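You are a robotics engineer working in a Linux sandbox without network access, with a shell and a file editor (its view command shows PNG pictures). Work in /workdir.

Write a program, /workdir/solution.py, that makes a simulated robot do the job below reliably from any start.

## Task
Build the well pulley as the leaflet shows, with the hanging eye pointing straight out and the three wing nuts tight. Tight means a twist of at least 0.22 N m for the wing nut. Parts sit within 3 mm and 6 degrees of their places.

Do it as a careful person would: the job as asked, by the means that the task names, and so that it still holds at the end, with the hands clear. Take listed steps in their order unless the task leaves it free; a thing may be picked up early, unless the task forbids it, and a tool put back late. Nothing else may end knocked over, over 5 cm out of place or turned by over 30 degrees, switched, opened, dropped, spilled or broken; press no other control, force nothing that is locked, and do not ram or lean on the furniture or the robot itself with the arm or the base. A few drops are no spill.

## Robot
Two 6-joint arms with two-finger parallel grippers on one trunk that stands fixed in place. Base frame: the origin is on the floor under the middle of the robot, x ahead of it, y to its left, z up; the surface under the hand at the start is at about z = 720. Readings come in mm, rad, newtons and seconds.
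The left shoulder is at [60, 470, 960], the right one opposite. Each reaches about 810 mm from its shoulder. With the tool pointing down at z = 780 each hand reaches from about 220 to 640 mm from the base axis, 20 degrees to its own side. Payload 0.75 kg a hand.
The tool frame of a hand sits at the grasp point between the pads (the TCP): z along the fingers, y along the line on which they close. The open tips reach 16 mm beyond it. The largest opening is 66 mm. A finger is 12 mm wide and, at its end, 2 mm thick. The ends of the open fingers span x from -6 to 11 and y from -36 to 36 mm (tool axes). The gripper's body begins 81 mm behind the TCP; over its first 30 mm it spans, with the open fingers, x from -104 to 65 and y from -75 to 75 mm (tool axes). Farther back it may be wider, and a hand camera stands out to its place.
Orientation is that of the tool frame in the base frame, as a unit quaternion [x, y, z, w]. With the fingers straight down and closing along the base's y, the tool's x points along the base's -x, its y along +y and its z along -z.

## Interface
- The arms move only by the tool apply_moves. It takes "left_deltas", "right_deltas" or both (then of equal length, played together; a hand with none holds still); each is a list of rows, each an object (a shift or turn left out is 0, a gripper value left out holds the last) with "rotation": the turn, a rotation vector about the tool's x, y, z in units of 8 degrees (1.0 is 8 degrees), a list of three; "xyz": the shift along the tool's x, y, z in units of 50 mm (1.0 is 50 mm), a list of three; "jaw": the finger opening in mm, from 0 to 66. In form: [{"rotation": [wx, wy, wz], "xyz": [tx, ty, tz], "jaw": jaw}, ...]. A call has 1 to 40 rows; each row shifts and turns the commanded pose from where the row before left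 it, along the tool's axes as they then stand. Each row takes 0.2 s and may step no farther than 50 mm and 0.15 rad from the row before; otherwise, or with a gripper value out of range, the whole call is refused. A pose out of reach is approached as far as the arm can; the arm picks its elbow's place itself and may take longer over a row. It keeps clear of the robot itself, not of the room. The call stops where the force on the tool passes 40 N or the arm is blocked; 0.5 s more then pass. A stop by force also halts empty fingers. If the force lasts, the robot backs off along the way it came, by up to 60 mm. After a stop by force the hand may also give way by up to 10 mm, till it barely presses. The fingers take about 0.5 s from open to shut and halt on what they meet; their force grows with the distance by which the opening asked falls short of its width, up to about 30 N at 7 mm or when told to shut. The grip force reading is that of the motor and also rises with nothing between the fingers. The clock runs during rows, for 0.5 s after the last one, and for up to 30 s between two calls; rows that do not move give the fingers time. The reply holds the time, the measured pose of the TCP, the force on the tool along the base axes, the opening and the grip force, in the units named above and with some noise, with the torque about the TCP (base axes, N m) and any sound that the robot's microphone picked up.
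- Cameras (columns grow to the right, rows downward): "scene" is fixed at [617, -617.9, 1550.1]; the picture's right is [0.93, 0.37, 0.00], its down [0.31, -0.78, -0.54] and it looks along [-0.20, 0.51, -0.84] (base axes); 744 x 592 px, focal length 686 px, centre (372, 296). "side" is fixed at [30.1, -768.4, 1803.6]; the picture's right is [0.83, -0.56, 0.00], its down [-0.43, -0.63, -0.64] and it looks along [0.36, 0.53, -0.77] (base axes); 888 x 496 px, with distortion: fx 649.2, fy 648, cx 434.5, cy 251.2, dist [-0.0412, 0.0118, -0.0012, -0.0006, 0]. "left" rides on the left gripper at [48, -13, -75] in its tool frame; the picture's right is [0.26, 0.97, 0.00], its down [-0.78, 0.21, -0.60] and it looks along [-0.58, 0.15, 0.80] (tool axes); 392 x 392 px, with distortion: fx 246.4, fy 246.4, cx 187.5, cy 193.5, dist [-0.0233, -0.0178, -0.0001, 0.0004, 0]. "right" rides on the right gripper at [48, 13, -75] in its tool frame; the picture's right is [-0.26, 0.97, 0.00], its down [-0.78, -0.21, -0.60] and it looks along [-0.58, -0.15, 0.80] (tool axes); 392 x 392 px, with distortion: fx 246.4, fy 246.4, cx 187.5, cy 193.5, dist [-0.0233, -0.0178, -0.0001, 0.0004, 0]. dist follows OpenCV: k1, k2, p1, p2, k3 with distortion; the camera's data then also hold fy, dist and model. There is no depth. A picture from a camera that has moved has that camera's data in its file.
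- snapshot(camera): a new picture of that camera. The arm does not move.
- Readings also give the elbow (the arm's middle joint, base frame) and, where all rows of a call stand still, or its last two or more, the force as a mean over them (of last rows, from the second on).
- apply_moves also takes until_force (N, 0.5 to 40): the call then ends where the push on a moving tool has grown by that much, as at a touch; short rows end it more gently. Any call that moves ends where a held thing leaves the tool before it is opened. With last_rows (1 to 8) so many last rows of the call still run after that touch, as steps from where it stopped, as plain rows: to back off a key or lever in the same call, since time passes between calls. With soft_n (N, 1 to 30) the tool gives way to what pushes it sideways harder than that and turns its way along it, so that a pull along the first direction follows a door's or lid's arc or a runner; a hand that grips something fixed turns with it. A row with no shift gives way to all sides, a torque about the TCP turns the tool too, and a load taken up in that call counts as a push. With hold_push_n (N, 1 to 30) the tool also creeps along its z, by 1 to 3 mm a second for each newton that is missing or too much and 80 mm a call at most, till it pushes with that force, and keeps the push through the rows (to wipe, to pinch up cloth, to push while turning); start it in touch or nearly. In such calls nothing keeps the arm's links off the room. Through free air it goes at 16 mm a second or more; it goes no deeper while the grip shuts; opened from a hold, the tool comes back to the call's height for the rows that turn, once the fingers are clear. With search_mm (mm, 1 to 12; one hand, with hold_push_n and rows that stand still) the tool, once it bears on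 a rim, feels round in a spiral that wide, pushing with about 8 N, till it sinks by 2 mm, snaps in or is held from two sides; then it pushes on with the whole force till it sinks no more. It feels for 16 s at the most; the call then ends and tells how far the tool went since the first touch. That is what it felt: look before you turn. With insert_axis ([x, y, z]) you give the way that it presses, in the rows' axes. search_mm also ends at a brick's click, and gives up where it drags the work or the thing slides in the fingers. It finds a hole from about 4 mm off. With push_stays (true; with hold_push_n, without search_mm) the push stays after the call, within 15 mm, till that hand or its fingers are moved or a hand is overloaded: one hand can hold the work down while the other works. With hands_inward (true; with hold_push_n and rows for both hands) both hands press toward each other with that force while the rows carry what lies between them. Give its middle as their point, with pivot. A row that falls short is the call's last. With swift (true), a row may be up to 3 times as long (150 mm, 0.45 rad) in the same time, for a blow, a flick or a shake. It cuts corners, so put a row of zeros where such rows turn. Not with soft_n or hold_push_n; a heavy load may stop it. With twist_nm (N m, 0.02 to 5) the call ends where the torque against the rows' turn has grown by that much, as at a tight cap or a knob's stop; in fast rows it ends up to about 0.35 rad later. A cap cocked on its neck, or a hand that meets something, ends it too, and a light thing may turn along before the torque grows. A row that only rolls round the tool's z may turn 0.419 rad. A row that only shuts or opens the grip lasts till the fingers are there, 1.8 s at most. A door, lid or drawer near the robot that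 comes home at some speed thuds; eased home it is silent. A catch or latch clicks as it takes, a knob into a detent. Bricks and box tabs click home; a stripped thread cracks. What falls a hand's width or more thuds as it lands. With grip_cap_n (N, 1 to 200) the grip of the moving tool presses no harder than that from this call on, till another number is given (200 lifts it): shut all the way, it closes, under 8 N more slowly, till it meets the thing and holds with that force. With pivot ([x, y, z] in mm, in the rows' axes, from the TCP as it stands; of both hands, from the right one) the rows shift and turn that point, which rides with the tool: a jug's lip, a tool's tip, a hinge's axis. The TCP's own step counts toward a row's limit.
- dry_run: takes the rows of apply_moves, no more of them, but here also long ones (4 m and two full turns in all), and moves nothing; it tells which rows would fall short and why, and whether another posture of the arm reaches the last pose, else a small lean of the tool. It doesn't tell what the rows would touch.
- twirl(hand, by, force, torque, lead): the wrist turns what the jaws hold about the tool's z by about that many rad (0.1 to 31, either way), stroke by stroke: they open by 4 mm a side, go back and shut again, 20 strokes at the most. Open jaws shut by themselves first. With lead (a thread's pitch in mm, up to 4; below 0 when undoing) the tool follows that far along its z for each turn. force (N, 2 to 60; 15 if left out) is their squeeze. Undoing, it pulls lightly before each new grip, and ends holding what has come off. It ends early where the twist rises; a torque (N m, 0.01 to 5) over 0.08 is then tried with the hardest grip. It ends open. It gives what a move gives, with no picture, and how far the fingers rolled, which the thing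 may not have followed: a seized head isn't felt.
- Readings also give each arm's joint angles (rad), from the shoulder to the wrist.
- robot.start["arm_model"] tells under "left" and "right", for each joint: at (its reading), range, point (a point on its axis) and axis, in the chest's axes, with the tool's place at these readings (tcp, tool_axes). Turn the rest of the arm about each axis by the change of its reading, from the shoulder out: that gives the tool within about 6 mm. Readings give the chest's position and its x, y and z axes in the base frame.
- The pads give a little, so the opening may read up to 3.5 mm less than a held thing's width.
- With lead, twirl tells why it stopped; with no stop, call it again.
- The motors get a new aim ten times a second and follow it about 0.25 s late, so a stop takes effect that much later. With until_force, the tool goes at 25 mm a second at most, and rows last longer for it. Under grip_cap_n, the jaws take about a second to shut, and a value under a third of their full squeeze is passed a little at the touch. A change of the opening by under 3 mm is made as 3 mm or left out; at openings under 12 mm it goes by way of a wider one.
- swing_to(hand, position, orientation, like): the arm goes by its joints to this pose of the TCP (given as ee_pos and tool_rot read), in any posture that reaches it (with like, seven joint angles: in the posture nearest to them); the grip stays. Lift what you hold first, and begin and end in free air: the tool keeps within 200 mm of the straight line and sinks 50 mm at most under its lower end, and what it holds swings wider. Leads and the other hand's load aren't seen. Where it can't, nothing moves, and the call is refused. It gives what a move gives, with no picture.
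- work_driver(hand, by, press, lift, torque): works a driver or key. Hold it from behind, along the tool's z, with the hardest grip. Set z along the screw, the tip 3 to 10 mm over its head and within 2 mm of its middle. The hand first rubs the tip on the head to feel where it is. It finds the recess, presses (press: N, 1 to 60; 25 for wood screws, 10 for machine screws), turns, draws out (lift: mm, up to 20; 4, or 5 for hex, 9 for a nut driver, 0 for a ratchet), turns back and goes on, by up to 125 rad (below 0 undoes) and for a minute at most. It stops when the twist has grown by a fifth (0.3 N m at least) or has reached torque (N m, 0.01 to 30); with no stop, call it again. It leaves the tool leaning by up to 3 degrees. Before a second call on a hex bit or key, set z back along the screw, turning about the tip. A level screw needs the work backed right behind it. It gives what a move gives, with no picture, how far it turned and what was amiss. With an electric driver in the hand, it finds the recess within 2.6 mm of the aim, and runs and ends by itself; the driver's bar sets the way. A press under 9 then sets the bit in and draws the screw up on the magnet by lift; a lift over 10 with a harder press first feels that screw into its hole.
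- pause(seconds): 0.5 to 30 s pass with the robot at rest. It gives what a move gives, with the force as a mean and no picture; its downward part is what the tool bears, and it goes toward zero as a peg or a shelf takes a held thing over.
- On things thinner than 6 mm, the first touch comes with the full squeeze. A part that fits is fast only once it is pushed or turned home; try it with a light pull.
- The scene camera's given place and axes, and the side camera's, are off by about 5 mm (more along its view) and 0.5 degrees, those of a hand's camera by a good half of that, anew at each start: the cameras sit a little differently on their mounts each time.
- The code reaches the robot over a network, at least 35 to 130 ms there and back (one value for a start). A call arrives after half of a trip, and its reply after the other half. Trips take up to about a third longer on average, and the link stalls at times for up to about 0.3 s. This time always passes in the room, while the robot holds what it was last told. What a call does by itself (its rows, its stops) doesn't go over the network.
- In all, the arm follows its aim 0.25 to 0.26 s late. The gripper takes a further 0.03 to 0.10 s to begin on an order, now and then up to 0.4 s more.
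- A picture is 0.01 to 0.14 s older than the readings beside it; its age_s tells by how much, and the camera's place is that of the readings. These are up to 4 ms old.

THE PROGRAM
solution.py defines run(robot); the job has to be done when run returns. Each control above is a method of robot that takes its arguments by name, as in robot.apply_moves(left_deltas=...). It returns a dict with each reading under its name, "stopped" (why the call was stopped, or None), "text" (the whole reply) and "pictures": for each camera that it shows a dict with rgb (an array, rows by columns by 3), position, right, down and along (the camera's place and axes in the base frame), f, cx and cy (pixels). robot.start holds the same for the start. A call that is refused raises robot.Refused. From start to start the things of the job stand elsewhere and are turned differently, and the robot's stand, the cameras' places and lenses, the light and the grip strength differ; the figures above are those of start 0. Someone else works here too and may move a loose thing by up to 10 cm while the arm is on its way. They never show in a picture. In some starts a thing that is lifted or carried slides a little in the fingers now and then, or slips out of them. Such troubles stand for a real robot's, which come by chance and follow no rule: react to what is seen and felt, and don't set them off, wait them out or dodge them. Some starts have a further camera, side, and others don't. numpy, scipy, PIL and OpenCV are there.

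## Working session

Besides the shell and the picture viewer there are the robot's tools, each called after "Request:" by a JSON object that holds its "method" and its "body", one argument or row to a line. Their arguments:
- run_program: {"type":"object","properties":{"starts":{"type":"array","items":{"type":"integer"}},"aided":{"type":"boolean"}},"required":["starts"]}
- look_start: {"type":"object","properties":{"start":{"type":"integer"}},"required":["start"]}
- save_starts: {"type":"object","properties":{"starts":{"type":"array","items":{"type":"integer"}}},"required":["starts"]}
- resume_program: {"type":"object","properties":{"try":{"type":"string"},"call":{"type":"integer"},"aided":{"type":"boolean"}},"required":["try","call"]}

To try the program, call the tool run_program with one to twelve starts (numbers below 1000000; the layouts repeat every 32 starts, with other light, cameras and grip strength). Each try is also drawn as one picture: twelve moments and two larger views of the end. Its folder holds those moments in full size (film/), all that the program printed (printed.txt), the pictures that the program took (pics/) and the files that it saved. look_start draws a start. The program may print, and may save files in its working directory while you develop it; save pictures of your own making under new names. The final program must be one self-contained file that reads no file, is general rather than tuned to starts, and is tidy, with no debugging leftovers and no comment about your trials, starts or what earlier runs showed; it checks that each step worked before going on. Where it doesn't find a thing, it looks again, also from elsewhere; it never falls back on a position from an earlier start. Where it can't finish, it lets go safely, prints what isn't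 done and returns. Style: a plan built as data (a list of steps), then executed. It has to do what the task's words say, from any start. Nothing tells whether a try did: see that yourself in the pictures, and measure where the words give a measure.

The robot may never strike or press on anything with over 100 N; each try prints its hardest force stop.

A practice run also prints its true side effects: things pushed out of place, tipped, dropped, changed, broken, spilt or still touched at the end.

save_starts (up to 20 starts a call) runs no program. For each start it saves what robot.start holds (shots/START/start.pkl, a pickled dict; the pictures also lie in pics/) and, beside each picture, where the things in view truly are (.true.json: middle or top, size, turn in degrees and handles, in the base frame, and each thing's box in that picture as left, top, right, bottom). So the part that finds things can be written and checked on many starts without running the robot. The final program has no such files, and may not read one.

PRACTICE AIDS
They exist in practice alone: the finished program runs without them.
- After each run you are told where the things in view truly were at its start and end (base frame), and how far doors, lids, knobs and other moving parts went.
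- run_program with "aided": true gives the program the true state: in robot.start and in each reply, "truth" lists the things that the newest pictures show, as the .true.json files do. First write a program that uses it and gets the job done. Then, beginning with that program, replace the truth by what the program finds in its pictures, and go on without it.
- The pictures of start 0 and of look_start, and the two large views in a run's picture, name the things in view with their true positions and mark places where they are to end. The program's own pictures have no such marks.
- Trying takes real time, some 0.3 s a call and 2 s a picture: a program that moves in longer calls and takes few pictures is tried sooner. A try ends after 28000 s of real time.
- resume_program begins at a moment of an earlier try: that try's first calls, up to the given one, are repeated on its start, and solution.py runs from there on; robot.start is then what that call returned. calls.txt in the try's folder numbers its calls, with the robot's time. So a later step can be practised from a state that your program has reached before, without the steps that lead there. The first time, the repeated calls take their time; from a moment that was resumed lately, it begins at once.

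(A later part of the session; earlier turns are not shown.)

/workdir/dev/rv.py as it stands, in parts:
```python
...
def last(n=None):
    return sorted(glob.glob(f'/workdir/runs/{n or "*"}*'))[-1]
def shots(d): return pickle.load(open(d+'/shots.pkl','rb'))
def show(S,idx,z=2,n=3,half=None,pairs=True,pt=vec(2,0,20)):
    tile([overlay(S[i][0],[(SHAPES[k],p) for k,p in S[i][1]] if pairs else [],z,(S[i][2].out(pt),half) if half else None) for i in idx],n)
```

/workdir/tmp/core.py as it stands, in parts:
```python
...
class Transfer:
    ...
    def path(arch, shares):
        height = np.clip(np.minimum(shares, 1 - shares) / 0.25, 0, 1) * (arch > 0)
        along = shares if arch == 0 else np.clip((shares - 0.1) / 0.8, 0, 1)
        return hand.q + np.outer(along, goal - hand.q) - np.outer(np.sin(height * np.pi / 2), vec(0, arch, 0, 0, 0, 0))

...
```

```bash
cd /workdir; cat src/p5_planning.py src/p7_actions.py
```

```text
# ------------------------------------------------------------------------------------------------------ planning

PAD = vec(3, 0, 11)     # the point of the tool at which things are held
SPARE = 13.0            # how much wider than a thing the fingers are opened
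SPINS = stack([flat(Z * 0, a) for a in np.arange(24) * 15 * DEG])


class Room:
    """What a hand has to keep clear of: the table and some (shape, pose) pairs."""

    def __init__(self, pairs):
        self.pairs = pairs
        self.cloud = np.vstack([pose.out(shape.cloud) for shape, pose in pairs])

    def gap(self, shape, pose, far=30.0):
        """The least distance of a shape from the room, up to far."""
        points, centre = pose.out(shape.cloud), pose.out(shape.centre)
        gap = min(far, points[:, 2].min() - TABLE)
        for other, where in self.pairs:
            near = norm(points - where.out(other.centre), axis=1) < other.radius + gap
            if near.any():
                gap = min(gap, other.distance(where.into(points[near])).min())
        near = (((self.cloud - centre) ** 2).sum(1) < (shape.radius + gap) ** 2) & (self.cloud[:, 2] > points[:, 2].min() - gap)
        return min(gap, shape.distance(pose.into(self.cloud[near])).min()) if near.any() else gap

    def finger_gap(self, tool, *openings, far=8.0):
        return min(self.gap(shape, tool.shifted(tool.R[:, 1] * side * opening / 2), far)
                   for side, shape in FINGERS.items() for opening in openings)

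    def crowding(self, tool, openings):
        """How little room the hand has at a pose: zero for plenty, infinite where it would touch."""
        body = self.gap(BODY, tool, 20)
        if body < 3.5 or self.finger_gap(tool.shifted(Z * 1.5), *openings) < 1:
            return np.inf
        return (20 - body) / 16 + (6 - self.finger_gap(tool.shifted(Z * 5), *openings, far=6)) / 4


@dataclass
class Grip:
    """A way to hold a thing: the tool's pose in the thing's axes, and the width between the fingers."""
    tool: Pose
    width: float
    cost: float = 0.0

    @property
    def openings(self):
        return self.width, min(self.width + SPARE, 66)


def grips_at(height, width, reach, azimuths=(0,), cost=0.0):
    """Grips across a thing's axis, swung about the closing line by up to reach degrees from straight above."""
    swings = np.arange(-reach, reach + 1, 6) * DEG
    turns = [hand_axes((azimuth + 90) * DEG, swing_by) for azimuth in azimuths for swing_by in swings]
    return [Grip(Pose(Z * height - R @ PAD, R), width, cost) for R in turns]


def likes(kind):
    """The motions that leave a thing of this kind looking as it did."""
    flip = Pose(Z * SHAPES[kind].corners[:, 2].max(), rot(X * np.pi))
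    spins = {"eye": SPINS[:1], "nut": SPINS[::12], "drilled strap": SPINS[::12], "studded strap": SPINS[:1]}.get(kind, SPINS)
    if kind in ("nut", "studded strap"):
        return spins
    flipped = flip @ spins
    return Pose(np.vstack([spins.p, flipped.p]), np.vstack([spins.R, flipped.R]))


ROUND_ABOUT = range(0, 360, 30)
GRIPS = {
    "studded strap": grips_at(38, 8, 48, ROUND_ABOUT),
    "drilled strap": grips_at(2.5, 44, 48, (90,)),
    "washer": grips_at(2.5, 28, 48),
    "bush": grips_at(19.5, 16, 90),
    "sleeve": grips_at(27, 16, 90),
    "wheel": grips_at(23, 29, 42),
    "eye": grips_at(28.5, 20, 48, ROUND_ABOUT),
    "nut": grips_at(14, 39, 120) + grips_at(7, 15, 120, (90,), cost=1.5),
}


@dataclass
class Reach:
    """A pose of a thing that a hand can serve: which one of those offered, how far above it, and the cost."""
    cost: float
    index: int
    rise: float


def cheapest(costs, judge, limit=np.inf, patience=25):
    """The best of some candidates with these least costs; judge(index) gives the further cost and the rise."""
    best = None
    for index in np.argsort(costs)[:patience]:
        if not costs[index] < limit:
            break
        further, rise = judge(index)
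        if costs[index] + further < limit:
            best = Reach(costs[index] + further, index, rise)
            limit = best.cost - 0.05
    return best


def pose_costs(hand, tools):
    """The cost of each pose, as far as the arm alone tells it; the closing line should lie level."""
    lean = np.abs(tools.R[:, 2, 1])
    return (np.maximum(hand.strain(tools), hand.strain(tools.shifted(Z * 25)))
            + np.where(lean < 0.65, (lean / 0.3) ** 2, np.inf))


def plan_taking(hand, room, grip, poses, limit=np.inf):
    """At which of a thing's like poses a grip takes it best. Close over a surface, the fingers stay a little higher."""
    tools = poses @ grip.tool

    def judge(index):
        rise = np.clip(0.3 - room.finger_gap(tools[index], *grip.openings, far=1), 0, 3)
        return rise / 4 + room.crowding(tools[index].shifted(Z * rise), grip.openings), rise

    return cheapest(np.where(tools.axis[:, 2] < -0.4, pose_costs(hand, tools), np.inf), judge, limit)


@dataclass
class Goals:
    """Poses in which a thing may be left, with their costs, and how far above them it may be let go."""
    poses: Pose
    costs: np.ndarray
    fall: float = 0.0


def plan_leaving(hand, room, grip, goals, limit=np.inf):
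    """In which of the goals a grip leaves a thing best, and how far above it the fingers have to open."""
    tools = goals.poses @ grip.tool

    def judge(index):
        rises = np.r_[0:min(goals.fall, 5):1.5, 6:goals.fall:4, goals.fall]
        best = room.crowding(tools[index].shifted(Z * goals.fall), grip.openings) + goals.fall / 20, goals.fall
        for rise in rises[:-1]:
            if np.isfinite(best[0]) and rise / 20 < best[0]:
                best = min(best, (room.crowding(tools[index].shifted(Z * rise), grip.openings) + rise / 20, rise))
        return best

    return cheapest(pose_costs(hand, tools) + goals.costs, judge, limit, 25 if goals.fall else 80)


@dataclass
class Transfer:
    """How a hand can take a thing to one of some goals; its grip holds for the thing's pose as it is tracked."""
    cost: float
    hand: Hand
    like: Pose
    grip: Grip
    rise: float


def plan_transfer(hands, room, kind, pose, goals):
    """The best way to take a thing from a pose to a goal with one grip, or None."""
    alike = likes(kind)
    poses = pose @ alike
    options = [(pose_costs(hand, poses @ grip.tool).min(),
                (pose_costs(hand, goals.poses @ grip.tool) + goals.costs).min(), hand, grip)
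               for hand in hands for grip in GRIPS[kind]]
    best, limit = None, 12.0
    for least_take, least_leave, hand, grip in sorted(options, key=lambda o: o[0] + o[1] + o[3].cost):
        if least_take + least_leave + grip.cost >= limit:
            break
        take = plan_taking(hand, room, grip, poses, limit - grip.cost - least_leave)
        leave = take and plan_leaving(hand, room, grip, goals, limit - grip.cost - take.cost)
        if leave:
            best = Transfer(grip.cost + take.cost + leave.cost, hand, alike[take.index], grip, take.rise)
            limit = best.cost - 0.05
    return best


def plan_way(hand, room, goal, load=None):
    """A path of the joints to goal that arches over the room. The load is the held (shape, pose in the tool)."""
    def gap(q):
        tool = hand.true(q)
        gaps = [room.gap(BODY, tool), room.finger_gap(tool, hand.width, far=30)]
        return min(gaps + [room.gap(load[0], tool @ load[1])] if load else gaps)

    def path(arch, shares):
        height = np.clip(np.minimum(shares, 1 - shares) / 0.25, 0, 1) * (arch > 0)
        along = shares if arch == 0 else np.clip((shares - 0.1) / 0.8, 0, 1)
        return hand.q + np.outer(along, goal - hand.q) - np.outer(np.sin(height * np.pi / 2), vec(0, arch, 0, 0, 0, 0))

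    length = np.abs((goal - hand.q) * vec(550, 550, 450, 220, 220, 190)).max()
    ends, best = (gap(hand.q), gap(goal)), None
    for arch in (0, 0.07, 0.15, 0.25, 0.4, 0.6):
        steps = (length + 1100 * arch) / 26
        shares = np.linspace(0, 1, int(steps * 1.3) + 3)[1:-1]
        from_ends = np.outer(steps * 26 / 3, [1]) * np.c_[shares, 1 - shares]
        needed = np.minimum(22, (np.array(ends) - 2 + from_ends / 2).min(1))
        lack = max(need - gap(q) for need, q in zip(needed, path(arch, shares)))
        if best is None or lack < best[0] - 2:
            best = lack, path(arch, eased(steps))
        if lack <= 0:
            break
    if best[0] > 16:
        raise Trouble(f"the {hand.name} hand finds no free way")
    return best[1]


# ------------------------------------------------------------------------------------------------------- handling

KINDS = ["mat", "parts board", "wheel board", "leaflet", "studded strap", "drilled strap", "wheel", "eye", "bush",
         "sleeve", "washer", "washer", "nut", "nut", "nut"]
NUT_DROP = 4.0      # how far a nut slips on to a stud before its thread bears


@dataclass(frozen=True)
class Seat:
    """Where a part belongs, in the studded strap's axes: along it, and over its foot."""
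    kind: str
    along: float
    height: float


class Builder(Rig):
    """Takes the parts and puts them on the studs."""

    def __init__(self, robot):
        super().__init__(robot, KINDS)
        self.base = self.all("studded strap")[0]
        self.seated = {}

    def all(self, kind):
        return [thing for thing in self.tracker.things if thing.kind == kind]

    def assembly(self):
        return [self.base] + [thing for thing in self.tracker.known() if thing.holder is self.base]

    def room(self, *without):
        return Room([(thing.shape, self.where(thing)) for thing in self.tracker.known()
                     if thing not in without and not isinstance(thing.holder, Hand)])

    def held(self, hand):
        return next((thing for thing in self.tracker.known() if thing.holder is hand), None)

    # Moving about

    def go(self, hand, q, jaw=None):
        thing = self.held(hand)
        self.follow(hand, plan_way(hand, self.room(), q, thing and (thing.shape, thing.pose)), jaw)

    def park(self, hand):
        home = vec(0.25 if hand is self.right else -0.25, -0.25, 2.0, 0, 1.35, 0)
        if np.abs(hand.q - home).max() > 0.15:
            self.go(hand, home)

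    def travel(self, hand, tool, jaw=None):
        """Takes a hand to a pose, with the other one out of the way."""
        self.park(self.left if hand is self.right else self.right)
        q = hand.solve(tool)
        if not hand.reaches(q):
            raise Trouble(f"the {hand.name} hand cannot reach {tool.p.round()}")
        self.go(hand, q, jaw)

    def rise(self, hand, height):
        """Lifts a hand straight up, or as far as the arm allows."""
        while height > 5 and not hand.reaches(hand.solve(hand.tool.shifted(Z * height))):
            height -= 5
        self.straight(hand, hand.tool.shifted(Z * height), 6)

    def lower(self, hand, goal, point, step=2.0, slack=(0.25, 1.0, 0.8 * DEG)):
        """Lowers a point of the tool to its place at goal, till it is there or bears on something.

        Returns how far above its place the point has stayed.
        """
        def height():
            return (hand.tool.out(point) - goal.out(point))[2]

        forces, push = [], 0.0
        for _ in range(80):
            before = height()
            if before < 0.6:
                break
            wanted = min(step, before) + push
            self.follow(hand, [hand.correction(goal.shifted(Z * (before - wanted)), point, slack)], free=False)
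            moved = before - height()
            if moved > 0.4 * min(step, before):
                forces.append(hand.force[2])
                if not push:
                    hand.learn(hand.sent, moved)
                push = 0.5 * push if moved < step else 0.0
            elif push > 4.5 or (push > 1 and hand.force[2] > np.median(forces or [4]) + 4):
                break
            else:
                push += 1.6
        return height()

    # Taking and leaving

    def take(self, thing, plan):
        hand, grip = plan.hand, plan.grip
        self.tracker.put(thing, self.where(thing) @ plan.like, (1.5, 1.5, 1, 0.03, 0.03, 0.04))

        def tool():
            return thing.pose @ grip.tool

        def above(height):
            goal = tool().shifted(Z * plan.rise)
            return goal.shifted(unit(Z - goal.R[:, 1] * goal.R[2, 1]) * height)

        top = thing.pose.out(thing.shape.corners)[:, 2].max() - tool().out(Z * 16)[2]
        self.travel(hand, above(max(top, 10) + 22), grip.openings[1])
        self.look(hand)
        self.straight(hand, above(top + 5), 8)
        self.look(hand)
        if thing.support < 0.35:
            raise Trouble(f"the {thing.kind} is not where it was seen")
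        self.settle(hand, above(top + 4), PAD, (0.8, 2), 3)
        if self.lower(hand, above(0), PAD, 3.0) > 3:
            raise Trouble(f"the fingers met something on their way to the {thing.kind}")
        self.settle(hand, above(0), PAD, (0.9, 1.2), 3, free=False)
        self.look(hand)
        self.set_jaw(hand, 0)
        if abs(hand.width + 1 - grip.width) > 3.5:
            raise Trouble(f"the fingers shut to {hand.width} mm on the {thing.kind}")
        held = hand.tool.inv() @ thing.pose
        middle = held.out(grip.tool.out(PAD))
        held = held.turned(swing(held.R @ grip.tool.R[:, 1], Y), middle).shifted(-Y * middle[1])
        self.tracker.put(thing, held, (0.7, 0.4, 0.7, 0.015, 0.03, 0.015), hand)
        hand.gripped = hand.width
        self.rise(hand, 45)
        self.check_hold(hand, thing)

    def check_hold(self, hand, thing):
        """Looks at a held thing, which may have slid in the fingers or out of them."""
        if hand.width < hand.gripped - 4:
            raise Trouble(f"the {thing.kind} has slipped out of the fingers")
        self.tracker.doubt(thing, (0.3, 0.05, 0.3, 0.003, 0.015, 0.003))
        self.tracker.doubt(self.base, (0.4, 0.4, 0, 0, 0, 0.003))
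        self.look(hand)

    def held_grip(self, hand, thing):
        return Grip(thing.pose.inv(), hand.gripped)

    def let_go(self, hand, thing, holder=None):
        pose = self.where(thing)
        self.set_jaw(hand, min(hand.gripped + SPARE, 66))
        self.tracker.put(thing, self.where(holder).inv() @ pose if holder else pose, (1, 1, 1, 0.01, 0.01, 0.02), holder)

    def seat_goals(self, seat):
        spins = {"eye": SPINS[:1], "drilled strap": SPINS[::12]}.get(seat.kind, SPINS)
        height = STUD_TOP - NUT_DROP if seat.kind == "nut" else seat.height
        fall = {"washer": 8, "bush": 32, "sleeve": 34, "nut": 0}.get(seat.kind, 3)
        return Goals(self.base.pose @ flat((seat.along, 0, height)) @ spins, np.zeros(len(spins.p)), fall)

    def put_on(self, hand, thing, seat):
        """Lowers a held part over its stud, and lets it go at its seat or as near to it as the hand can come."""
        leave = plan_leaving(hand, self.room(), self.held_grip(hand, thing), self.seat_goals(seat))
        if leave is None:
            raise Trouble(f"the hand cannot bring the {thing.kind} to its stud as it holds it")

        def tool(height):
            goal = self.seat_goals(seat).poses[leave.index]
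            return Pose(np.r_[goal.p[:2], self.base.pose.p[2] + height], goal.R) @ thing.pose.inv()

        slack = (0.25, 1.0, (0.3 if seat.kind == "drilled strap" else 0.8) * DEG)
        bottom = self.seat_goals(seat).poses.p[0, 2] - self.base.pose.p[2] + leave.rise
        self.travel(hand, tool(STUD_TOP + 22))
        self.check_hold(hand, thing)
        self.straight(hand, tool(STUD_TOP + 8), 6)
        self.check_hold(hand, thing)
        self.settle(hand, tool(STUD_TOP + 5), thing.pose.p, (0.6, 2), 4)
        left = self.lower(hand, tool(max(bottom - 1, STUD_TOP - 8)), thing.pose.p, 1.6, slack)
        self.note_("entry", left, hand, thing, seat)
        self.check_hold(hand, thing)
        if bottom < STUD_TOP - 8:
            left = self.lower(hand, tool(bottom), thing.pose.p, 3.5, slack)
            self.note_("bottom", left, hand, thing, seat)
        self.let_go(hand, thing, self.base)
        self.tracker.put(thing, flat((seat.along, 0, bottom - leave.rise), thing.pose.yaw),
                         (0.6, 0.6, 0.5, 0.01, 0.01, 0.04), self.base)
        self.rise(hand, STUD_TOP + 28 - bottom)
        self.tracker.doubt(self.base, (1.5, 1.5, 0, 0, 0, 0.015))
        self.look(hand)
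        self.seated[seat] = thing

    def fit(self, seat, thing):
        plan = plan_transfer(self.hands.values(), self.room(thing), thing.kind, self.where(thing),
                             self.seat_goals(seat))
        if plan is None:
            raise Trouble(f"no grip takes the {thing.kind} to its stud")
        self.take(thing, plan)
        self.put_on(plan.hand, thing, seat)
```

```bash
cd /workdir; cat dev/harness.py dev/mk.sh dev/rv.py dev/sub.py dev/build.py exp/e5.py exp/e4.py tmp/truths.py; cat solution.py
```

```text
# development harness: imported by the throw-away solution.py
import pickle,os,time,sys,io
import core
from core import *
np.set_printoptions(precision=1,suppress=True,linewidth=200)
KIND={'rubber work mat':('mat',2),'small parts board':('parts board',12),'wheel board':('wheel board',9),'studded strap':('studded strap',28),'drilled strap':('drilled strap',2),'nylon washer':('washer',2),'brass bush':('bush',13),'spacer sleeve':('sleeve',18),'pulley wheel':('wheel',13),'hanging eye':('eye',0),'wing nut':('nut',10),'leaflet':('leaflet',0)}
class Spy:
    """counts calls and logs replies"""
    def __init__(s,robot,n=0):
        s.r=robot;s.start=robot.start;s.Refused=robot.Refused;s.n=n;s.log=[]
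    def __getattr__(s,k):
        f=getattr(s.r,k)
        def g(**kw):
            r=f(**kw);s.n+=1
            s.log.append((s.n,k,kw,{a:b for a,b in r.items() if a!='pictures'}))
            if 'truth' in r: s.truth=r['truth']
            return r
        return g
class P(pickle.Pickler):
    def persistent_id(s,o):
        for k,v in SHAPES.items():
            if o is v: return k
        if isinstance(o,Spy): return '@robot'
class U(pickle.Unpickler):
    robot=None
    def persistent_load(s,k): return s.robot if k=='@robot' else SHAPES[k]
def save(rig,name,*extra):
    with open(f'cp_{name}.pkl','wb') as f: P(f).dump((rig.robot.n,rig,extra))
    print('checkpoint',name,'call',rig.robot.n)
def load(path,robot=None):
    u=U(open(path,'rb'));u.robot=Spy(robot) if robot else None
    n,rig,extra=u.load()
    if robot: rig.robot.n=n
    return (rig,*extra)
def truth_things(robot):
    seen={}
    return [t for t in robot.start['truth'] if t['name'] in KIND]
def from_truth(robot,cls=None):
    robot=Spy(robot);T=truth_things(robot)
    rig=(cls or Rig)(robot,[KIND[t['name']][0] for t in T])
    for th,t in zip(rig.tracker.things,T):
        if t['tilt']>1: continue
        p=vec(*t['centre']);p[2]=t['foot_top_z'][0] if t['tilt']==0 else p[2]-KIND[t['name']][1]
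        if th.kind=='leaflet': p=p-rot(Z*t['yaw']*DEG)@Y*96.5
        rig.tracker.put(th,flat(p,t['yaw']*DEG),(1,1,.1,.001,.001,.01) if t['tilt']==0 else (1,1,1,.02,.02,.02))
    return rig
def kind(rig,k): return [t for t in rig.tracker.things if t.kind==k]
def overlay(v,pairs,z=2,roi=None,mask=False):
    im=cv2.resize(v.rgb,None,fx=z,fy=z,interpolation=cv2.INTER_CUBIC)
    if mask: im[cv2.resize(v.free,im.shape[1::-1],interpolation=0)==0,2]=120
    for i,(sh,p) in enumerate(pairs):
        e=edges_in(v,sh,p,[x for j,x in enumerate(pairs) if j!=i])
        for x,y in np.rint((e.pixels+.5)*z-.5).astype(int): im[y:y+1,x:x+2]=(0,255,0)
    if roi is not None:
        c,h=roi;u=np.clip(np.rint(v.pixels(np.array(c,float))*z).astype(int),h,np.array(im.shape[1::-1])-h);im=im[u[1]-h:u[1]+h,u[0]-h:u[0]+h]
    return im
def tile(ims,n,f='/workdir/tmp/a.png'):
    h=max(i.shape[0] for i in ims);w=max(i.shape[1] for i in ims)
    W=np.zeros((h*((len(ims)+n-1)//n),w*n,3),np.uint8)
    for i,im in enumerate(ims): W[i//n*h:i//n*h+im.shape[0],i%n*w:i%n*w+im.shape[1]]=im
    cv2.imwrite(f,W[...,::-1])
SHOTS=[]
def shot(rig,hand,things=None,fit=True):
    v=rig.look(hand,things) if fit else rig.view(hand)
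    pairs=[(t.kind,rig.where(t)) for t in rig.tracker.known()]
    v._ridges=None;del v.colour
    SHOTS.append((v,pairs,hand.tool))
    return v
def dump(rig):
    pickle.dump((SHOTS,rig.robot.log),open('shots.pkl','wb'))
def tr(rig,name): return [(t['centre'],t['yaw'],t['tilt']) for t in rig.robot.truth if name in t['name']]
def joint_move(rig,hand,goal,**kw):
    q=hand.solve(goal);assert hand.reaches(q),q
    n=np.abs((q-hand.q)*vec(550,550,400,200,200,150)).max()/28
    rig.follow(hand,[hand.q+(q-hand.q)*s for s in eased(n)],**kw)
class Dev(Builder):
    def look(s,hand,things=None):
        v=Builder.look(s,hand,things)
        import copy;w=copy.copy(v);w._ridges=None;w.colour=None
        SHOTS.append((w,[(t.kind,s.where(t)) for t in s.tracker.known()],hand.tool));return v
    def note_(s,tag,left,hand,thing,seat):
        p=s.base.pose.inv()@s.where(thing)
        print(f'  [{s.robot.n}] {tag} left {left:.1f} at',p.p-X*seat.along,'tilt %.1f'%(p.tilt/DEG),'F',hand.force[2],'sup %.2f'%thing.support)
    def take(s,thing,plan):
        t=s.where(thing)@plan.like@plan.grip.tool
        print(f'[{s.robot.n}] take {thing.kind} {plan.hand.name} cost {plan.cost:.2f} tilt {between(t.axis,-Z)/DEG:.0f} rise {plan.rise:.1f}')
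        Builder.take(s,thing,plan);print('  width',plan.hand.width,'sup %.2f'%thing.support,'F',plan.hand.force[2])
def builder_from_truth(robot):
    robot=Spy(robot);rig=Dev(robot);used=set()
    for t in truth_things(robot):
        th=[x for x in rig.all(KIND[t['name']][0]) if id(x) not in used][0];used.add(id(th))
        if t['tilt']>6: continue
        p=vec(*t['centre']);p[2]=t['foot_top_z'][0] if t['tilt']==0 else p[2]-KIND[t['name']][1]
        R=rot(Z*t['yaw']*DEG)
        if th.kind=='leaflet': p=p-R@Y*96.5
        if th.kind=='eye': R=R@rot(Y*t['tilt']*DEG);p=p-R@vec(29,0,17.5)
        rig.tracker.put(th,Pose(p,R),(1,1,.1,.001,.001,.01) if t['tilt']==0 else (1,1,1,.02,.02,.02))
    return rig
def truth_now(rig,*names):
    return [(t['name'].split()[-1],t['centre'],t['yaw'],t['tilt']) for t in rig.robot.truth if any(n in t['name'] for n in names)]
#!/bin/bash
# mk.sh experiment.py : builds a throw-away solution.py that imports the core from a build folder
cd /workdir
B=tmp/b$(date +%s); mkdir -p $B
cat src/p*.py > $B/core.py; cp dev/harness.py $B/
cp $B/core.py tmp/core.py
( echo "import sys; sys.path.insert(0,'/workdir/$B')"; echo "from harness import *"; cat $1 ) > solution.py
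python3 -c "import ast;ast.parse(open('solution.py').read())" && python3 solution.py
import sys;sys.path[:0]=['/workdir/tmp','/workdir/dev']
from harness import *
import glob
def last(n=None):
    return sorted(glob.glob(f'/workdir/runs/{n or "*"}*'))[-1]
def shots(d): return pickle.load(open(d+'/shots.pkl','rb'))
def show(S,idx,z=2,n=3,half=None,pairs=True,pt=vec(2,0,20)):
    tile([overlay(S[i][0],[(SHAPES[k],p) for k,p in S[i][1]] if pairs else [],z,(S[i][2].out(pt),half) if half else None) for i in idx],n)
import glob
def sub(f,a,b,n=1):
    f=glob.glob(f'/workdir/src/{f}*')[0] if '/' not in f else f
    s=open(f).read();assert s.count(a)>=1,(f,a);assert n==0 or s.count(a)==1,('many',f,a);open(f,'w').write(s.replace(a,b))
def cut(f,a,b,new):
    "replace from the start of a up to the start of b"
    f=glob.glob(f'/workdir/src/{f}*')[0] if '/' not in f else f
    s=open(f).read();i=s.index(a);j=s.index(b,i+1) if b else len(s);open(f,'w').write(s[:i]+new+s[j:])
import glob,sys
def source(upto='p9'):
    return ''.join(open(f).read() for f in sorted(glob.glob('/workdir/src/p*.py')) if f.split('/')[-1][:2]<=upto)
if __name__=='__main__':
    s=source(sys.argv[1] if len(sys.argv)>1 else 'p9')
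    for f in sys.argv[2:]: s+='\n\n'+open(f).read()
    open('/workdir/solution.py','w').write(s)
def run(robot):
    rig=builder_from_truth(robot);R=rig.right;L=rig.left;robot=rig.robot
    try:
        for h,s,ps in ((L,1,((400,200,880),(420,130,860),(420,50,860),(400,290,850),(400,100,860))),(R,-1,((400,-300,880),(440,-250,860),(420,-150,860),(400,-290,830),(380,-100,860)))):
            for p,(yaw,tilt) in zip(ps,((0,0),(-50,-10),(-40,0),(-90,0),(-140,0))):
                rig.travel(h,Pose(vec(*p),hand_axes(s*yaw*DEG,tilt*DEG)),50);rig.look(h)
        save(rig,'surveyed')
        W=rig.all('washer')
        for i,(seat,th) in enumerate(((Seat('washer',0,4),W[0]),(Seat('bush',0,8),None),(Seat('wheel',0,8),None),(Seat('washer',0,35),W[1]),(Seat('sleeve',-75,4),None),(Seat('eye',75,4),None),(Seat('drilled strap',0,39),None),(Seat('nut',75,43),[t for t in rig.all('nut') if t.pose][0]))):
            th=th or rig.all(seat.kind)[0];t0=time.time()
            rig.fit(seat,th);print('  done',th.pose.p,'sup %.2f'%th.support,truth_now(rig,seat.kind,'studded'),'%.0fs'%(time.time()-t0));save(rig,str(i))
    finally: dump(rig)
def run(robot):
    rig=from_truth(robot);R=rig.right;L=rig.left;robot=rig.robot
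    try:
        joint_move(rig,R,Pose(vec(330,-400,980),hand_axes(0)))
        for p,yaw,tilt in (((400,200,880),0,0),((420,130,860),-50,-10),((420,50,860),-40,0),((400,290,850),-90,0),((400,100,860),-140,0)):
            joint_move(rig,L,Pose(vec(*p),hand_axes(yaw*DEG,tilt*DEG)),jaw=30);shot(rig,L)
        for yaw,tilt in ((-90,0),(-90,50),(-90,65),(-90,78),(90,-52),(90,-66)):
            g=Pose(vec(325,-110,850),hand_axes(yaw*DEG,tilt*DEG))
            if tilt==0: g=Pose(vec(325,0,850),g.R)
            q=L.solve(g.shifted(-Z*100));print(yaw,tilt,q,end=' ')
            if not L.reaches(q): print('no');continue
            joint_move(rig,L,g);g=g.shifted(-Z*(45 if abs(tilt)>60 else 80));rig.straight(L,g,10);rig.settle(L,g,within=(1,1.5),tries=3)
            for i in range(45):
                g=g.shifted(-Z*2);rig.follow(L,[L.correction(g,Z*14,(.5,1,.8*DEG))],free=False)
                if L.tool.p[2]-g.p[2]>6: break
            print('tcp height %.1f'%(L.tool.p[2]-720),'tilt',round(between(L.tool.axis,-Z)/DEG,1),L.force,L.torque)
            rig.straight(L,L.tool.shifted(Z*90),15)
        joint_move(rig,L,Pose(vec(350,130,980),hand_axes(-90*DEG,50*DEG)))
        for p,yaw,tilt in (((400,-300,880),0,0),((440,-250,860),50,-10),((420,-150,860),40,0),((400,-290,830),90,0)):
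            joint_move(rig,R,Pose(vec(*p),hand_axes(yaw*DEG,tilt*DEG)),jaw=40);shot(rig,R)
        for yaw in (0,90,180,-90):
            joint_move(rig,R,Pose(vec(370,-110,850),hand_axes((yaw-360*(yaw>170)*0)*DEG)));v=shot(rig,L,fit=False);SHOTS[-1]=SHOTS[-1][:2]+(R.tool,)
    finally: dump(rig)
import json,collections
def truth(s):
    seen={}
    for cam in ('scene','side','left','right'):
        d=json.load(open(f'/workdir/shots/{s}/pics/000_{cam}.true.json'))
        for x in d['things']:
            seen[(x['name'],tuple(x['centre']))]=x
    return list(seen.values())
if __name__=='__main__':
  for s in range(32):
    T=truth(s)
    def g(n): return [x for x in T if x['name']==n]
    f=lambda x:f"({x['centre'][0]:.0f},{x['centre'][1]:.0f},{x['centre'][2]:.0f} y{x['yaw']:.0f} t{x['tilt']})"
    print(s,'strap',f(g('studded strap')[0]),'board',f(g('small parts board')[0]),'leaf',*[(x['centre'][:2],x['yaw']) for x in g('leaflet')],'wheel',f(g('pulley wheel')[0]),'ds',f(g('drilled strap')[0]))
    print('    bush',*map(f,g('brass bush')),'sleeve',*map(f,g('spacer sleeve')),'eye',*map(f,g('hanging eye')),'nuts',*map(f,g('wing nut')), 'W',*[x['centre'][2] for x in g('nylon washer')])
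import sys; sys.path.insert(0,'/workdir/tmp/b1798513724')
from harness import *
def run(robot):
    rig=builder_from_truth(robot);R=rig.right;L=rig.left;robot=rig.robot
    try:
        for h,s,ps in ((L,1,((400,200,880),(420,130,860),(420,50,860),(400,290,850),(400,100,860))),(R,-1,((400,-300,880),(440,-250,860),(420,-150,860),(400,-290,830),(380,-100,860)))):
            for p,(yaw,tilt) in zip(ps,((0,0),(-50,-10),(-40,0),(-90,0),(-140,0))):
                rig.travel(h,Pose(vec(*p),hand_axes(s*yaw*DEG,tilt*DEG)),50);rig.look(h)
        save(rig,'surveyed')
        W=rig.all('washer')
        for i,(seat,th) in enumerate(((Seat('washer',0,4),W[0]),(Seat('bush',0,8),None),(Seat('wheel',0,8),None),(Seat('washer',0,35),W[1]),(Seat('sleeve',-75,4),None),(Seat('eye',75,4),None),(Seat('drilled strap',0,39),None),(Seat('nut',75,43),[t for t in rig.all('nut') if t.pose][0]))):
            th=th or rig.all(seat.kind)[0];t0=time.time()
            rig.fit(seat,th);print('  done',th.pose.p,'sup %.2f'%th.support,truth_now(rig,seat.kind,'studded'),'%.0fs'%(time.time()-t0));save(rig,str(i))
    finally: dump(rig)
```

View /workdir/start0/pics/000_scene.png

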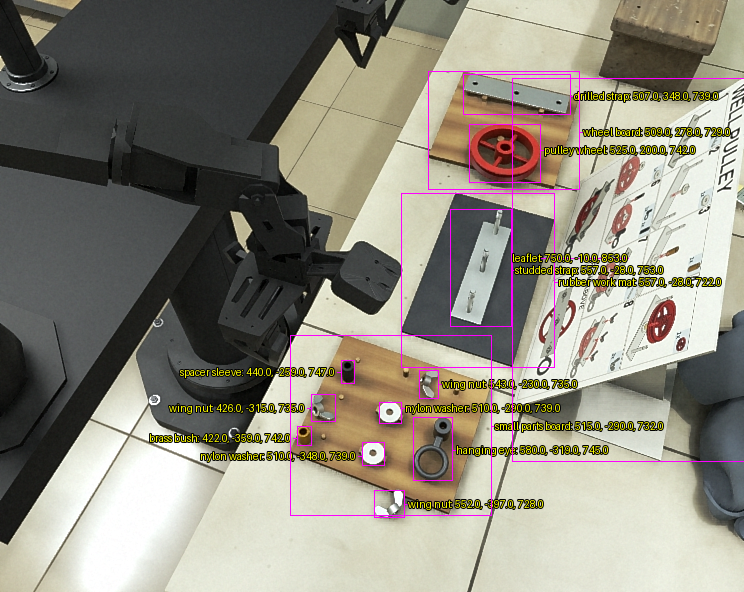

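Request:
{"method": "run_program", "body": {
  "starts": [21],
  "aided": true
}}

```text
start 21: the program ran to its end; ended at 518 s after 381 calls; force stops 0; side effects: none; picture: runs/012_start21/film.png
truly, at the start (base frame, mm): studded strap middle [465.0, -25.0, 753.0], turned -90.0 degrees; nylon washer middle [410.0, -290.0, 739.0], turned -90.0 degrees; nylon washer middle [410.0, -348.0, 739.0], turned -90.0 degrees; brass bush middle [504.0, -192.0, 733.0], turned 145.0 degrees; pulley wheel middle [426.0, 184.0, 742.0], turned 115.0 degrees; spacer sleeve middle [418.0, -208.0, 747.0], turned 124.0 degrees; hanging eye middle [480.0, -319.0, 745.0], turned -90.0 degrees; drilled strap middle [430.0, 329.0, 739.0], turned 0.0 degrees; wing nut middle [343.0, -232.0, 739.0], turned -90.0 degrees; wing nut middle [370.0, -356.0, 735.0], turned 85.0 degrees; wing nut middle [462.0, -401.0, 726.0], turned 44.0 degrees; rubber work mat middle [465.0, -25.0, 722.0], turned -90.0 degrees; wheel board middle [430.0, 259.0, 729.0], turned -90.0 degrees; small parts board middle [415.0, -290.0, 732.0], turned -90.0 degrees; leaflet middle [650.0, -10.0, 853.0], turned -90.0 degrees; blue t-shirt middle [463.0, -656.0, 765.0], its own corners (two of the hem, then the upper outer ends) [[563.0, -700.0, 722.0], [530.0, -681.0, 721.0], [560.0, -616.0, 750.0], [560.0, -631.0, 724.0]], the middle of its top edge [405.0, -634.0, 798.0], 12% lying open
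truly, at the end (base frame, mm): studded strap middle [466.0, -23.0, 753.0], turned -90.0 degrees; nylon washer middle [466.0, -24.0, 762.0], turned -165.0 degrees; pulley wheel middle [466.0, -23.0, 746.0], turned 149.0 degrees; spacer sleeve middle [467.0, 50.0, 747.0], turned 68.0 degrees; hanging eye middle [466.0, -125.0, 747.0], turned -90.0 degrees; drilled strap middle [466.0, -23.0, 766.0], turned 90.0 degrees; wing nut middle [499.0, -121.0, 738.0], turned -145.0 degrees; wing nut middle [371.0, -356.0, 735.0], turned 85.0 degrees; wing nut middle [462.0, -401.0, 726.0], turned 44.0 degrees; rubber work mat middle [465.0, -25.0, 722.0], turned -90.0 degrees; leaflet middle [650.0, -10.0, 853.0], turned -90.0 degrees; small parts board middle [416.0, -290.0, 732.0], turned -90.0 degrees; wheel board middle [430.0, 259.0, 729.0], turned -90.0 degrees; grey cloth middle [886.0, -135.0, 827.0], its own corners [[982.0, 6.0, 838.0], [921.0, -191.0, 825.0], [926.0, -318.0, 723.0], [799.0, -70.0, 760.0]], 20% lying open; low wooden stool middle [613.0, 600.0, 790.0], turned -93.0 degrees; clear tub lid middle [909.0, -66.0, 828.0], turned -90.0 degrees
] bottom left 1.3 at [-0.3  0.7  9.3] tilt 0.3 F 8.2 sup 0.69
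  done [ 0.  -0.2  7.9] sup 0.83 [('strap', [466.0, -25.0, 753.0], -90.0, 0), ('bush', [466.0, -24.0, 746.0], -150.0, 0)] 88s
checkpoint 1 call 110
[110] take wheel left cost 0.43 tilt 17 rise 0.0
  width 28.8 sup 0.42 F -7.4
  [143] entry left -2.7 at [-0.1  0.6 44.3] tilt 0.3 F 0.0 sup 0.42
  [154] bottom left 17.9 at [ 0.5  1.  25.9] tilt 0.3 F 6.6 sup 0.44
  done [-0.9 -0.8  7. ] sup 0.69 [('strap', [466.0, -25.0, 753.0], -90.0, 0), ('wheel', [465.0, -24.0, 746.0], 149.0, 0), ('board', [430.0, 259.0, 729.0], -90.0, 0)] 76s
checkpoint 2 call 157
[157] take washer right cost 0.58 tilt 12 rise 0.0
  width 26.3 sup 0.76 F -5.8
  [189] entry left 9.1 at [-0.5  0.5 56.1] tilt 0.2 F 8.4 sup 0.69
  [198] bottom left 3.0 at [-0.7 -0.  42.5] tilt 0.2 F 9.3 sup 0.67
  done [ 0.2 -0.4 35.3] sup 0.92 [('strap', [466.0, -24.0, 753.0], -90.0, 0), ('washer', [465.0, -25.0, 731.0], -31.0, 0), ('washer', [466.0, -25.0, 762.0], -165.0, 0)] 86s
checkpoint 3 call 201
[201] take sleeve right cost 1.25 tilt 24 rise 0.0
  width 14.8 sup 0.92 F -5.3
  [232] entry left 0.1 at [ 0.2  0.2 47.1] tilt 0.2 F 2.6 sup 0.94
  [254] bottom left 0.0 at [-0.1  0.2  5.5] tilt 0.1 F 3.3 sup 0.92
  done [-74.9  -0.    3.9] sup 0.81 [('strap', [466.0, -24.0, 753.0], -91.0, 0), ('sleeve', [467.0, 50.0, 747.0], 68.0, 0)] 100s
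checkpoint 4 call 257
[257] take eye right cost 0.05 tilt 6 rise 0.0
  width 20.4 sup 0.38 F -6.9
  [288] entry left -0.9 at [ 0.6 -0.5 46. ] tilt 0.3 F -1.1 sup 0.34
  [303] bottom left 3.5 at [-0.7  1.4  7.5] tilt 0.4 F 13.3 sup 0.35
  done [75.  -0.   4.1] sup 0.41 [('strap', [466.0, -23.0, 753.0], -90.0, 0), ('eye', [466.0, -126.0, 746.0], -89.0, 2)] 96s
checkpoint 5 call 306
[306] take drilled strap left cost 0.82 tilt 24 rise 0.0
  width 43.7 sup 0.93 F -7.0
  [336] entry left 0.3 at [-0.5 -0.5 47.3] tilt 0.1 F -0.4 sup 0.96
  [342] bottom left 1.1 at [ 0.6  0.9 40.1] tilt 0.2 F 5.1 sup 0.98
  done [-0.3 -0.2 39.4] sup 0.98 [('strap', [466.0, -23.0, 753.0], -90.0, 0), ('strap', [466.0, -24.0, 766.0], 90.0, 0)] 82s
checkpoint 6 call 345
[345] take nut right cost 0.00 tilt 0 rise 0.0
  width 38.9 sup 0.81 F -5.4
  [377] entry left 5.3 at [-2.4  2.7 55.3] tilt 0.8 F 8.4 sup 0.67
  done [75.  0. 51.] sup 0.24 [('strap', [466.0, -23.0, 753.0], -90.0, 0), ('nut', [499.0, -121.0, 738.0], -145.0, 38), ('nut', [371.0, -356.0, 735.0], 85.0, 117), ('nut', [462.0, -401.0, 726.0], 44.0, 117)] 58s
checkpoint 7 call 381
```

View /workdir/runs/012_start21/film.png

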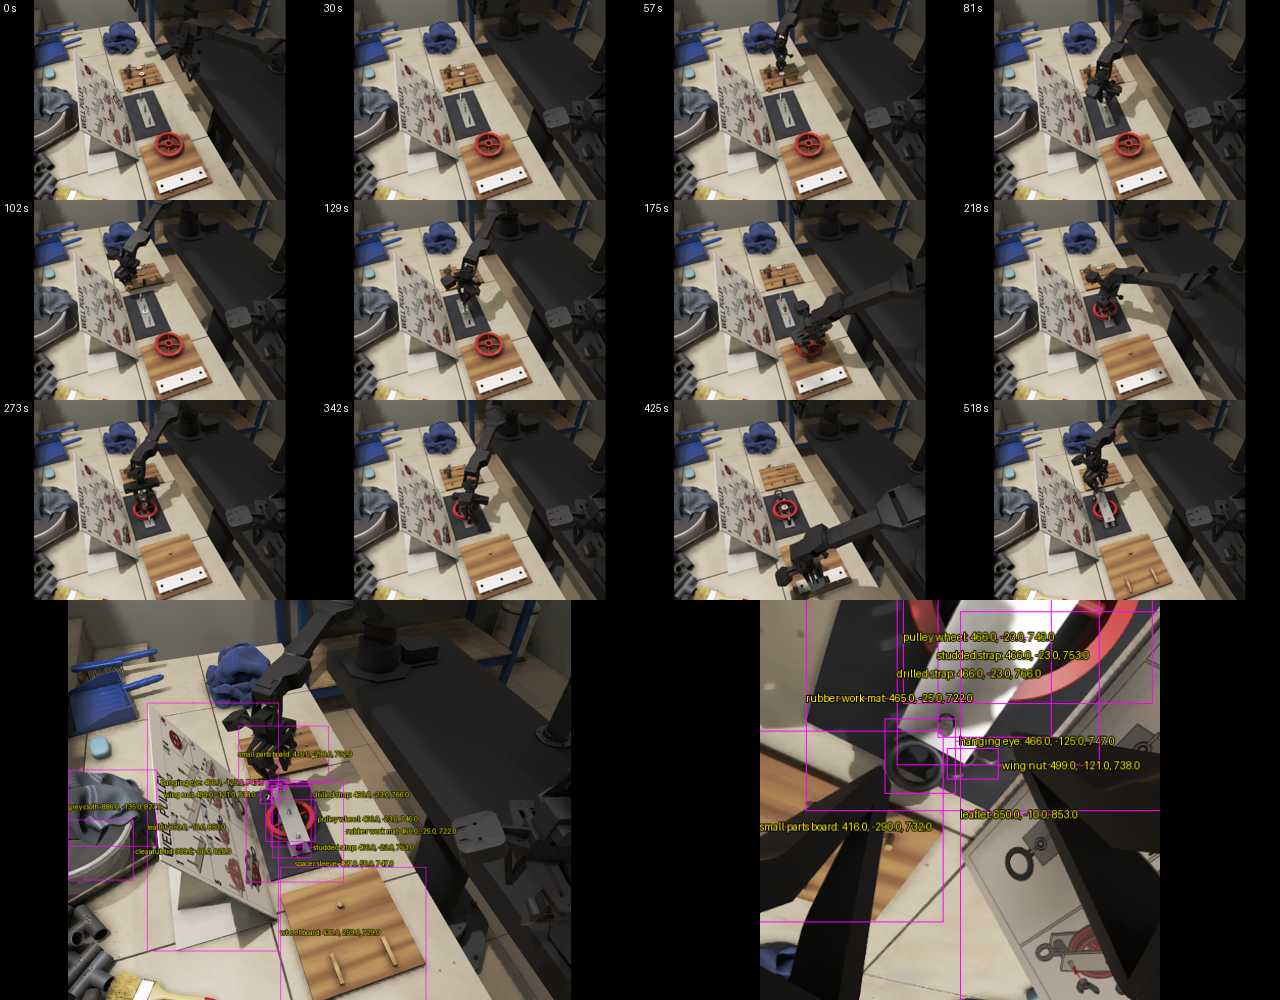

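```bash
cd /workdir; cat runs/012_start21/printed.txt | head -20; ls runs/012_start21 runs/012_start21/film; ls runs/012_start21/pics | wc -l
```

```text
checkpoint surveyed call 22
[22] take washer right cost 0.53 tilt 6 rise 0.0
  width 26.3 sup 0.94 F -4.8
  [49] entry left 0.5 at [-0.6  0.1 47.5] tilt 0.2 F -2.5 sup 0.72
  [53] bottom left 34.3 at [-0.7  0.7 42.8] tilt 0.3 F 6.9 sup 0.66
  done [ 0.2 -0.2  3.9] sup 0.68 [('strap', [466.0, -24.0, 753.0], -90.0, 0), ('washer', [465.0, -25.0, 731.0], -31.0, 0), ('washer', [410.0, -348.0, 739.0], -90.0, 0)] 64s
checkpoint 0 call 56
[56] take bush right cost 0.66 tilt 12 rise 0.0
  width 14.6 sup 0.85 F -5.4
  [89] entry left -1.4 at [-0.2  0.3 45.6] tilt 0.1 F 0.2 sup 0.70
  [107] bottom left 1.3 at [-0.3  0.7  9.3] tilt 0.3 F 8.2 sup 0.69
  done [ 0.  -0.2  7.9] sup 0.83 [('strap', [466.0, -25.0, 753.0], -90.0, 0), ('bush', [466.0, -24.0, 746.0], -150.0, 0)] 88s
checkpoint 1 call 110
[110] take wheel left cost 0.43 tilt 17 rise 0.0
  width 28.8 sup 0.42 F -7.4
  [143] entry left -2.7 at [-0.1  0.6 44.3] tilt 0.3 F 0.0 sup 0.42
  [154] bottom left 17.9 at [ 0.5  1.  25.9] tilt 0.3 F 6.6 sup 0.44
  done [-0.9 -0.8  7. ] sup 0.69 [('strap', [466.0, -25.0, 753.0], -90.0, 0), ('wheel', [465.0, -24.0, 746.0], 149.0, 0), ('board', [430.0, 259.0, 729.0], -90.0, 0)] 76s
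checkpoint 2 call 157
[157] take washer right cost 0.58 tilt 12 rise 0.0
runs/012_start21:
calls.txt
cp_0.pkl
cp_1.pkl
cp_2.pkl
cp_3.pkl
cp_4.pkl
cp_5.pkl
cp_6.pkl
cp_7.pkl
cp_surveyed.pkl
film
film.png
pics
printed.txt
shots.pkl
solution.py

runs/012_start21/film:
00_0s.png
01_30s.png
02_57s.png
03_81s.png
04_102s.png
05_129s.png
06_175s.png
07_218s.png
08_273s.png
09_342s.png
10_425s.png
11_518s.png
156
```

```bash
cd /workdir; cat > tmp/x.py <<'E'
import sys;sys.path.insert(0,'dev')
from rv import *
S,log=shots(last('012'))
print(len(S))
n=len(S)
show(S,range(n-8,n-2),z=3,n=3,half=210)
E
python3 tmp/x.py
```

```text
74
```

View /workdir/tmp/a.png

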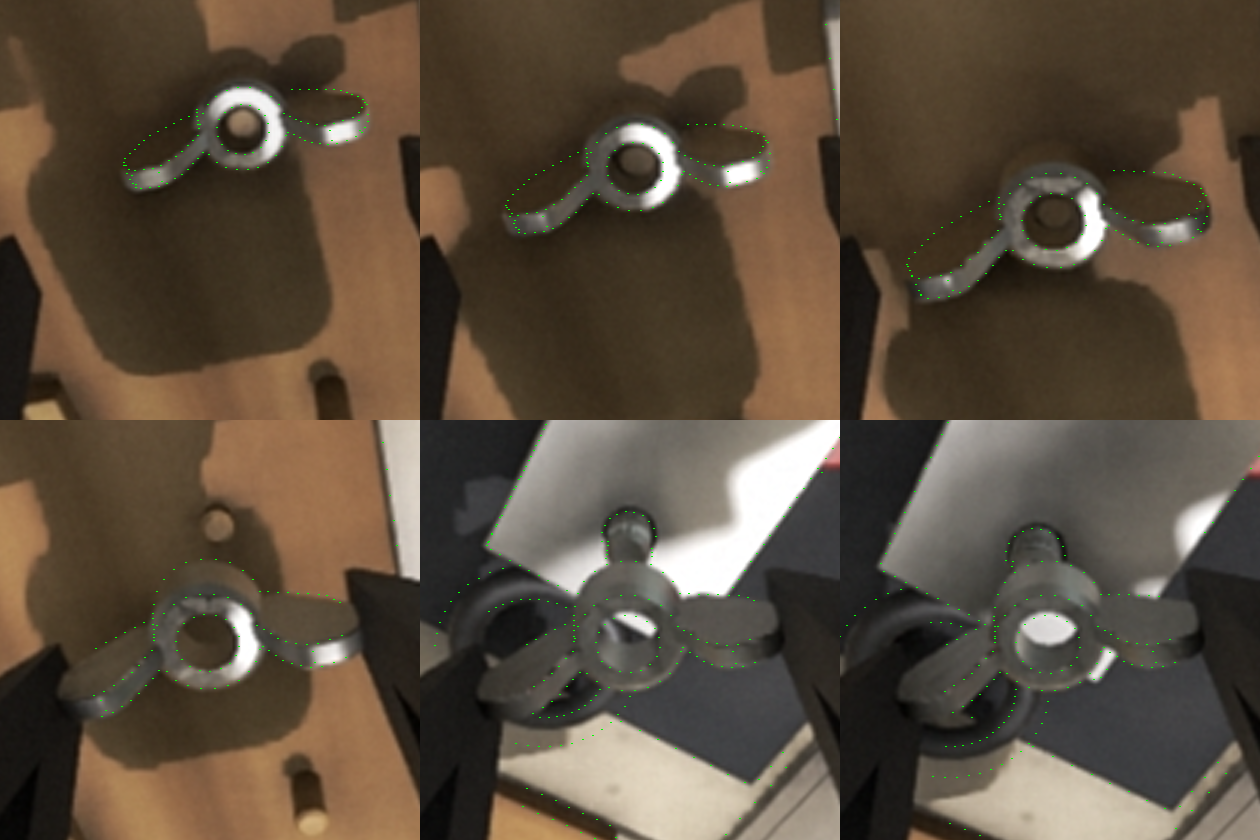

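```bash
cd /workdir; cat > tmp/x.py <<'E'
import sys;sys.path.insert(0,'dev')
from rv import *
S,log=shots(last('012'))
show(S,[26,28,31,50,52,53],z=2,n=3,half=210)
E
python3 tmp/x.py
```

```text
(no output)
```

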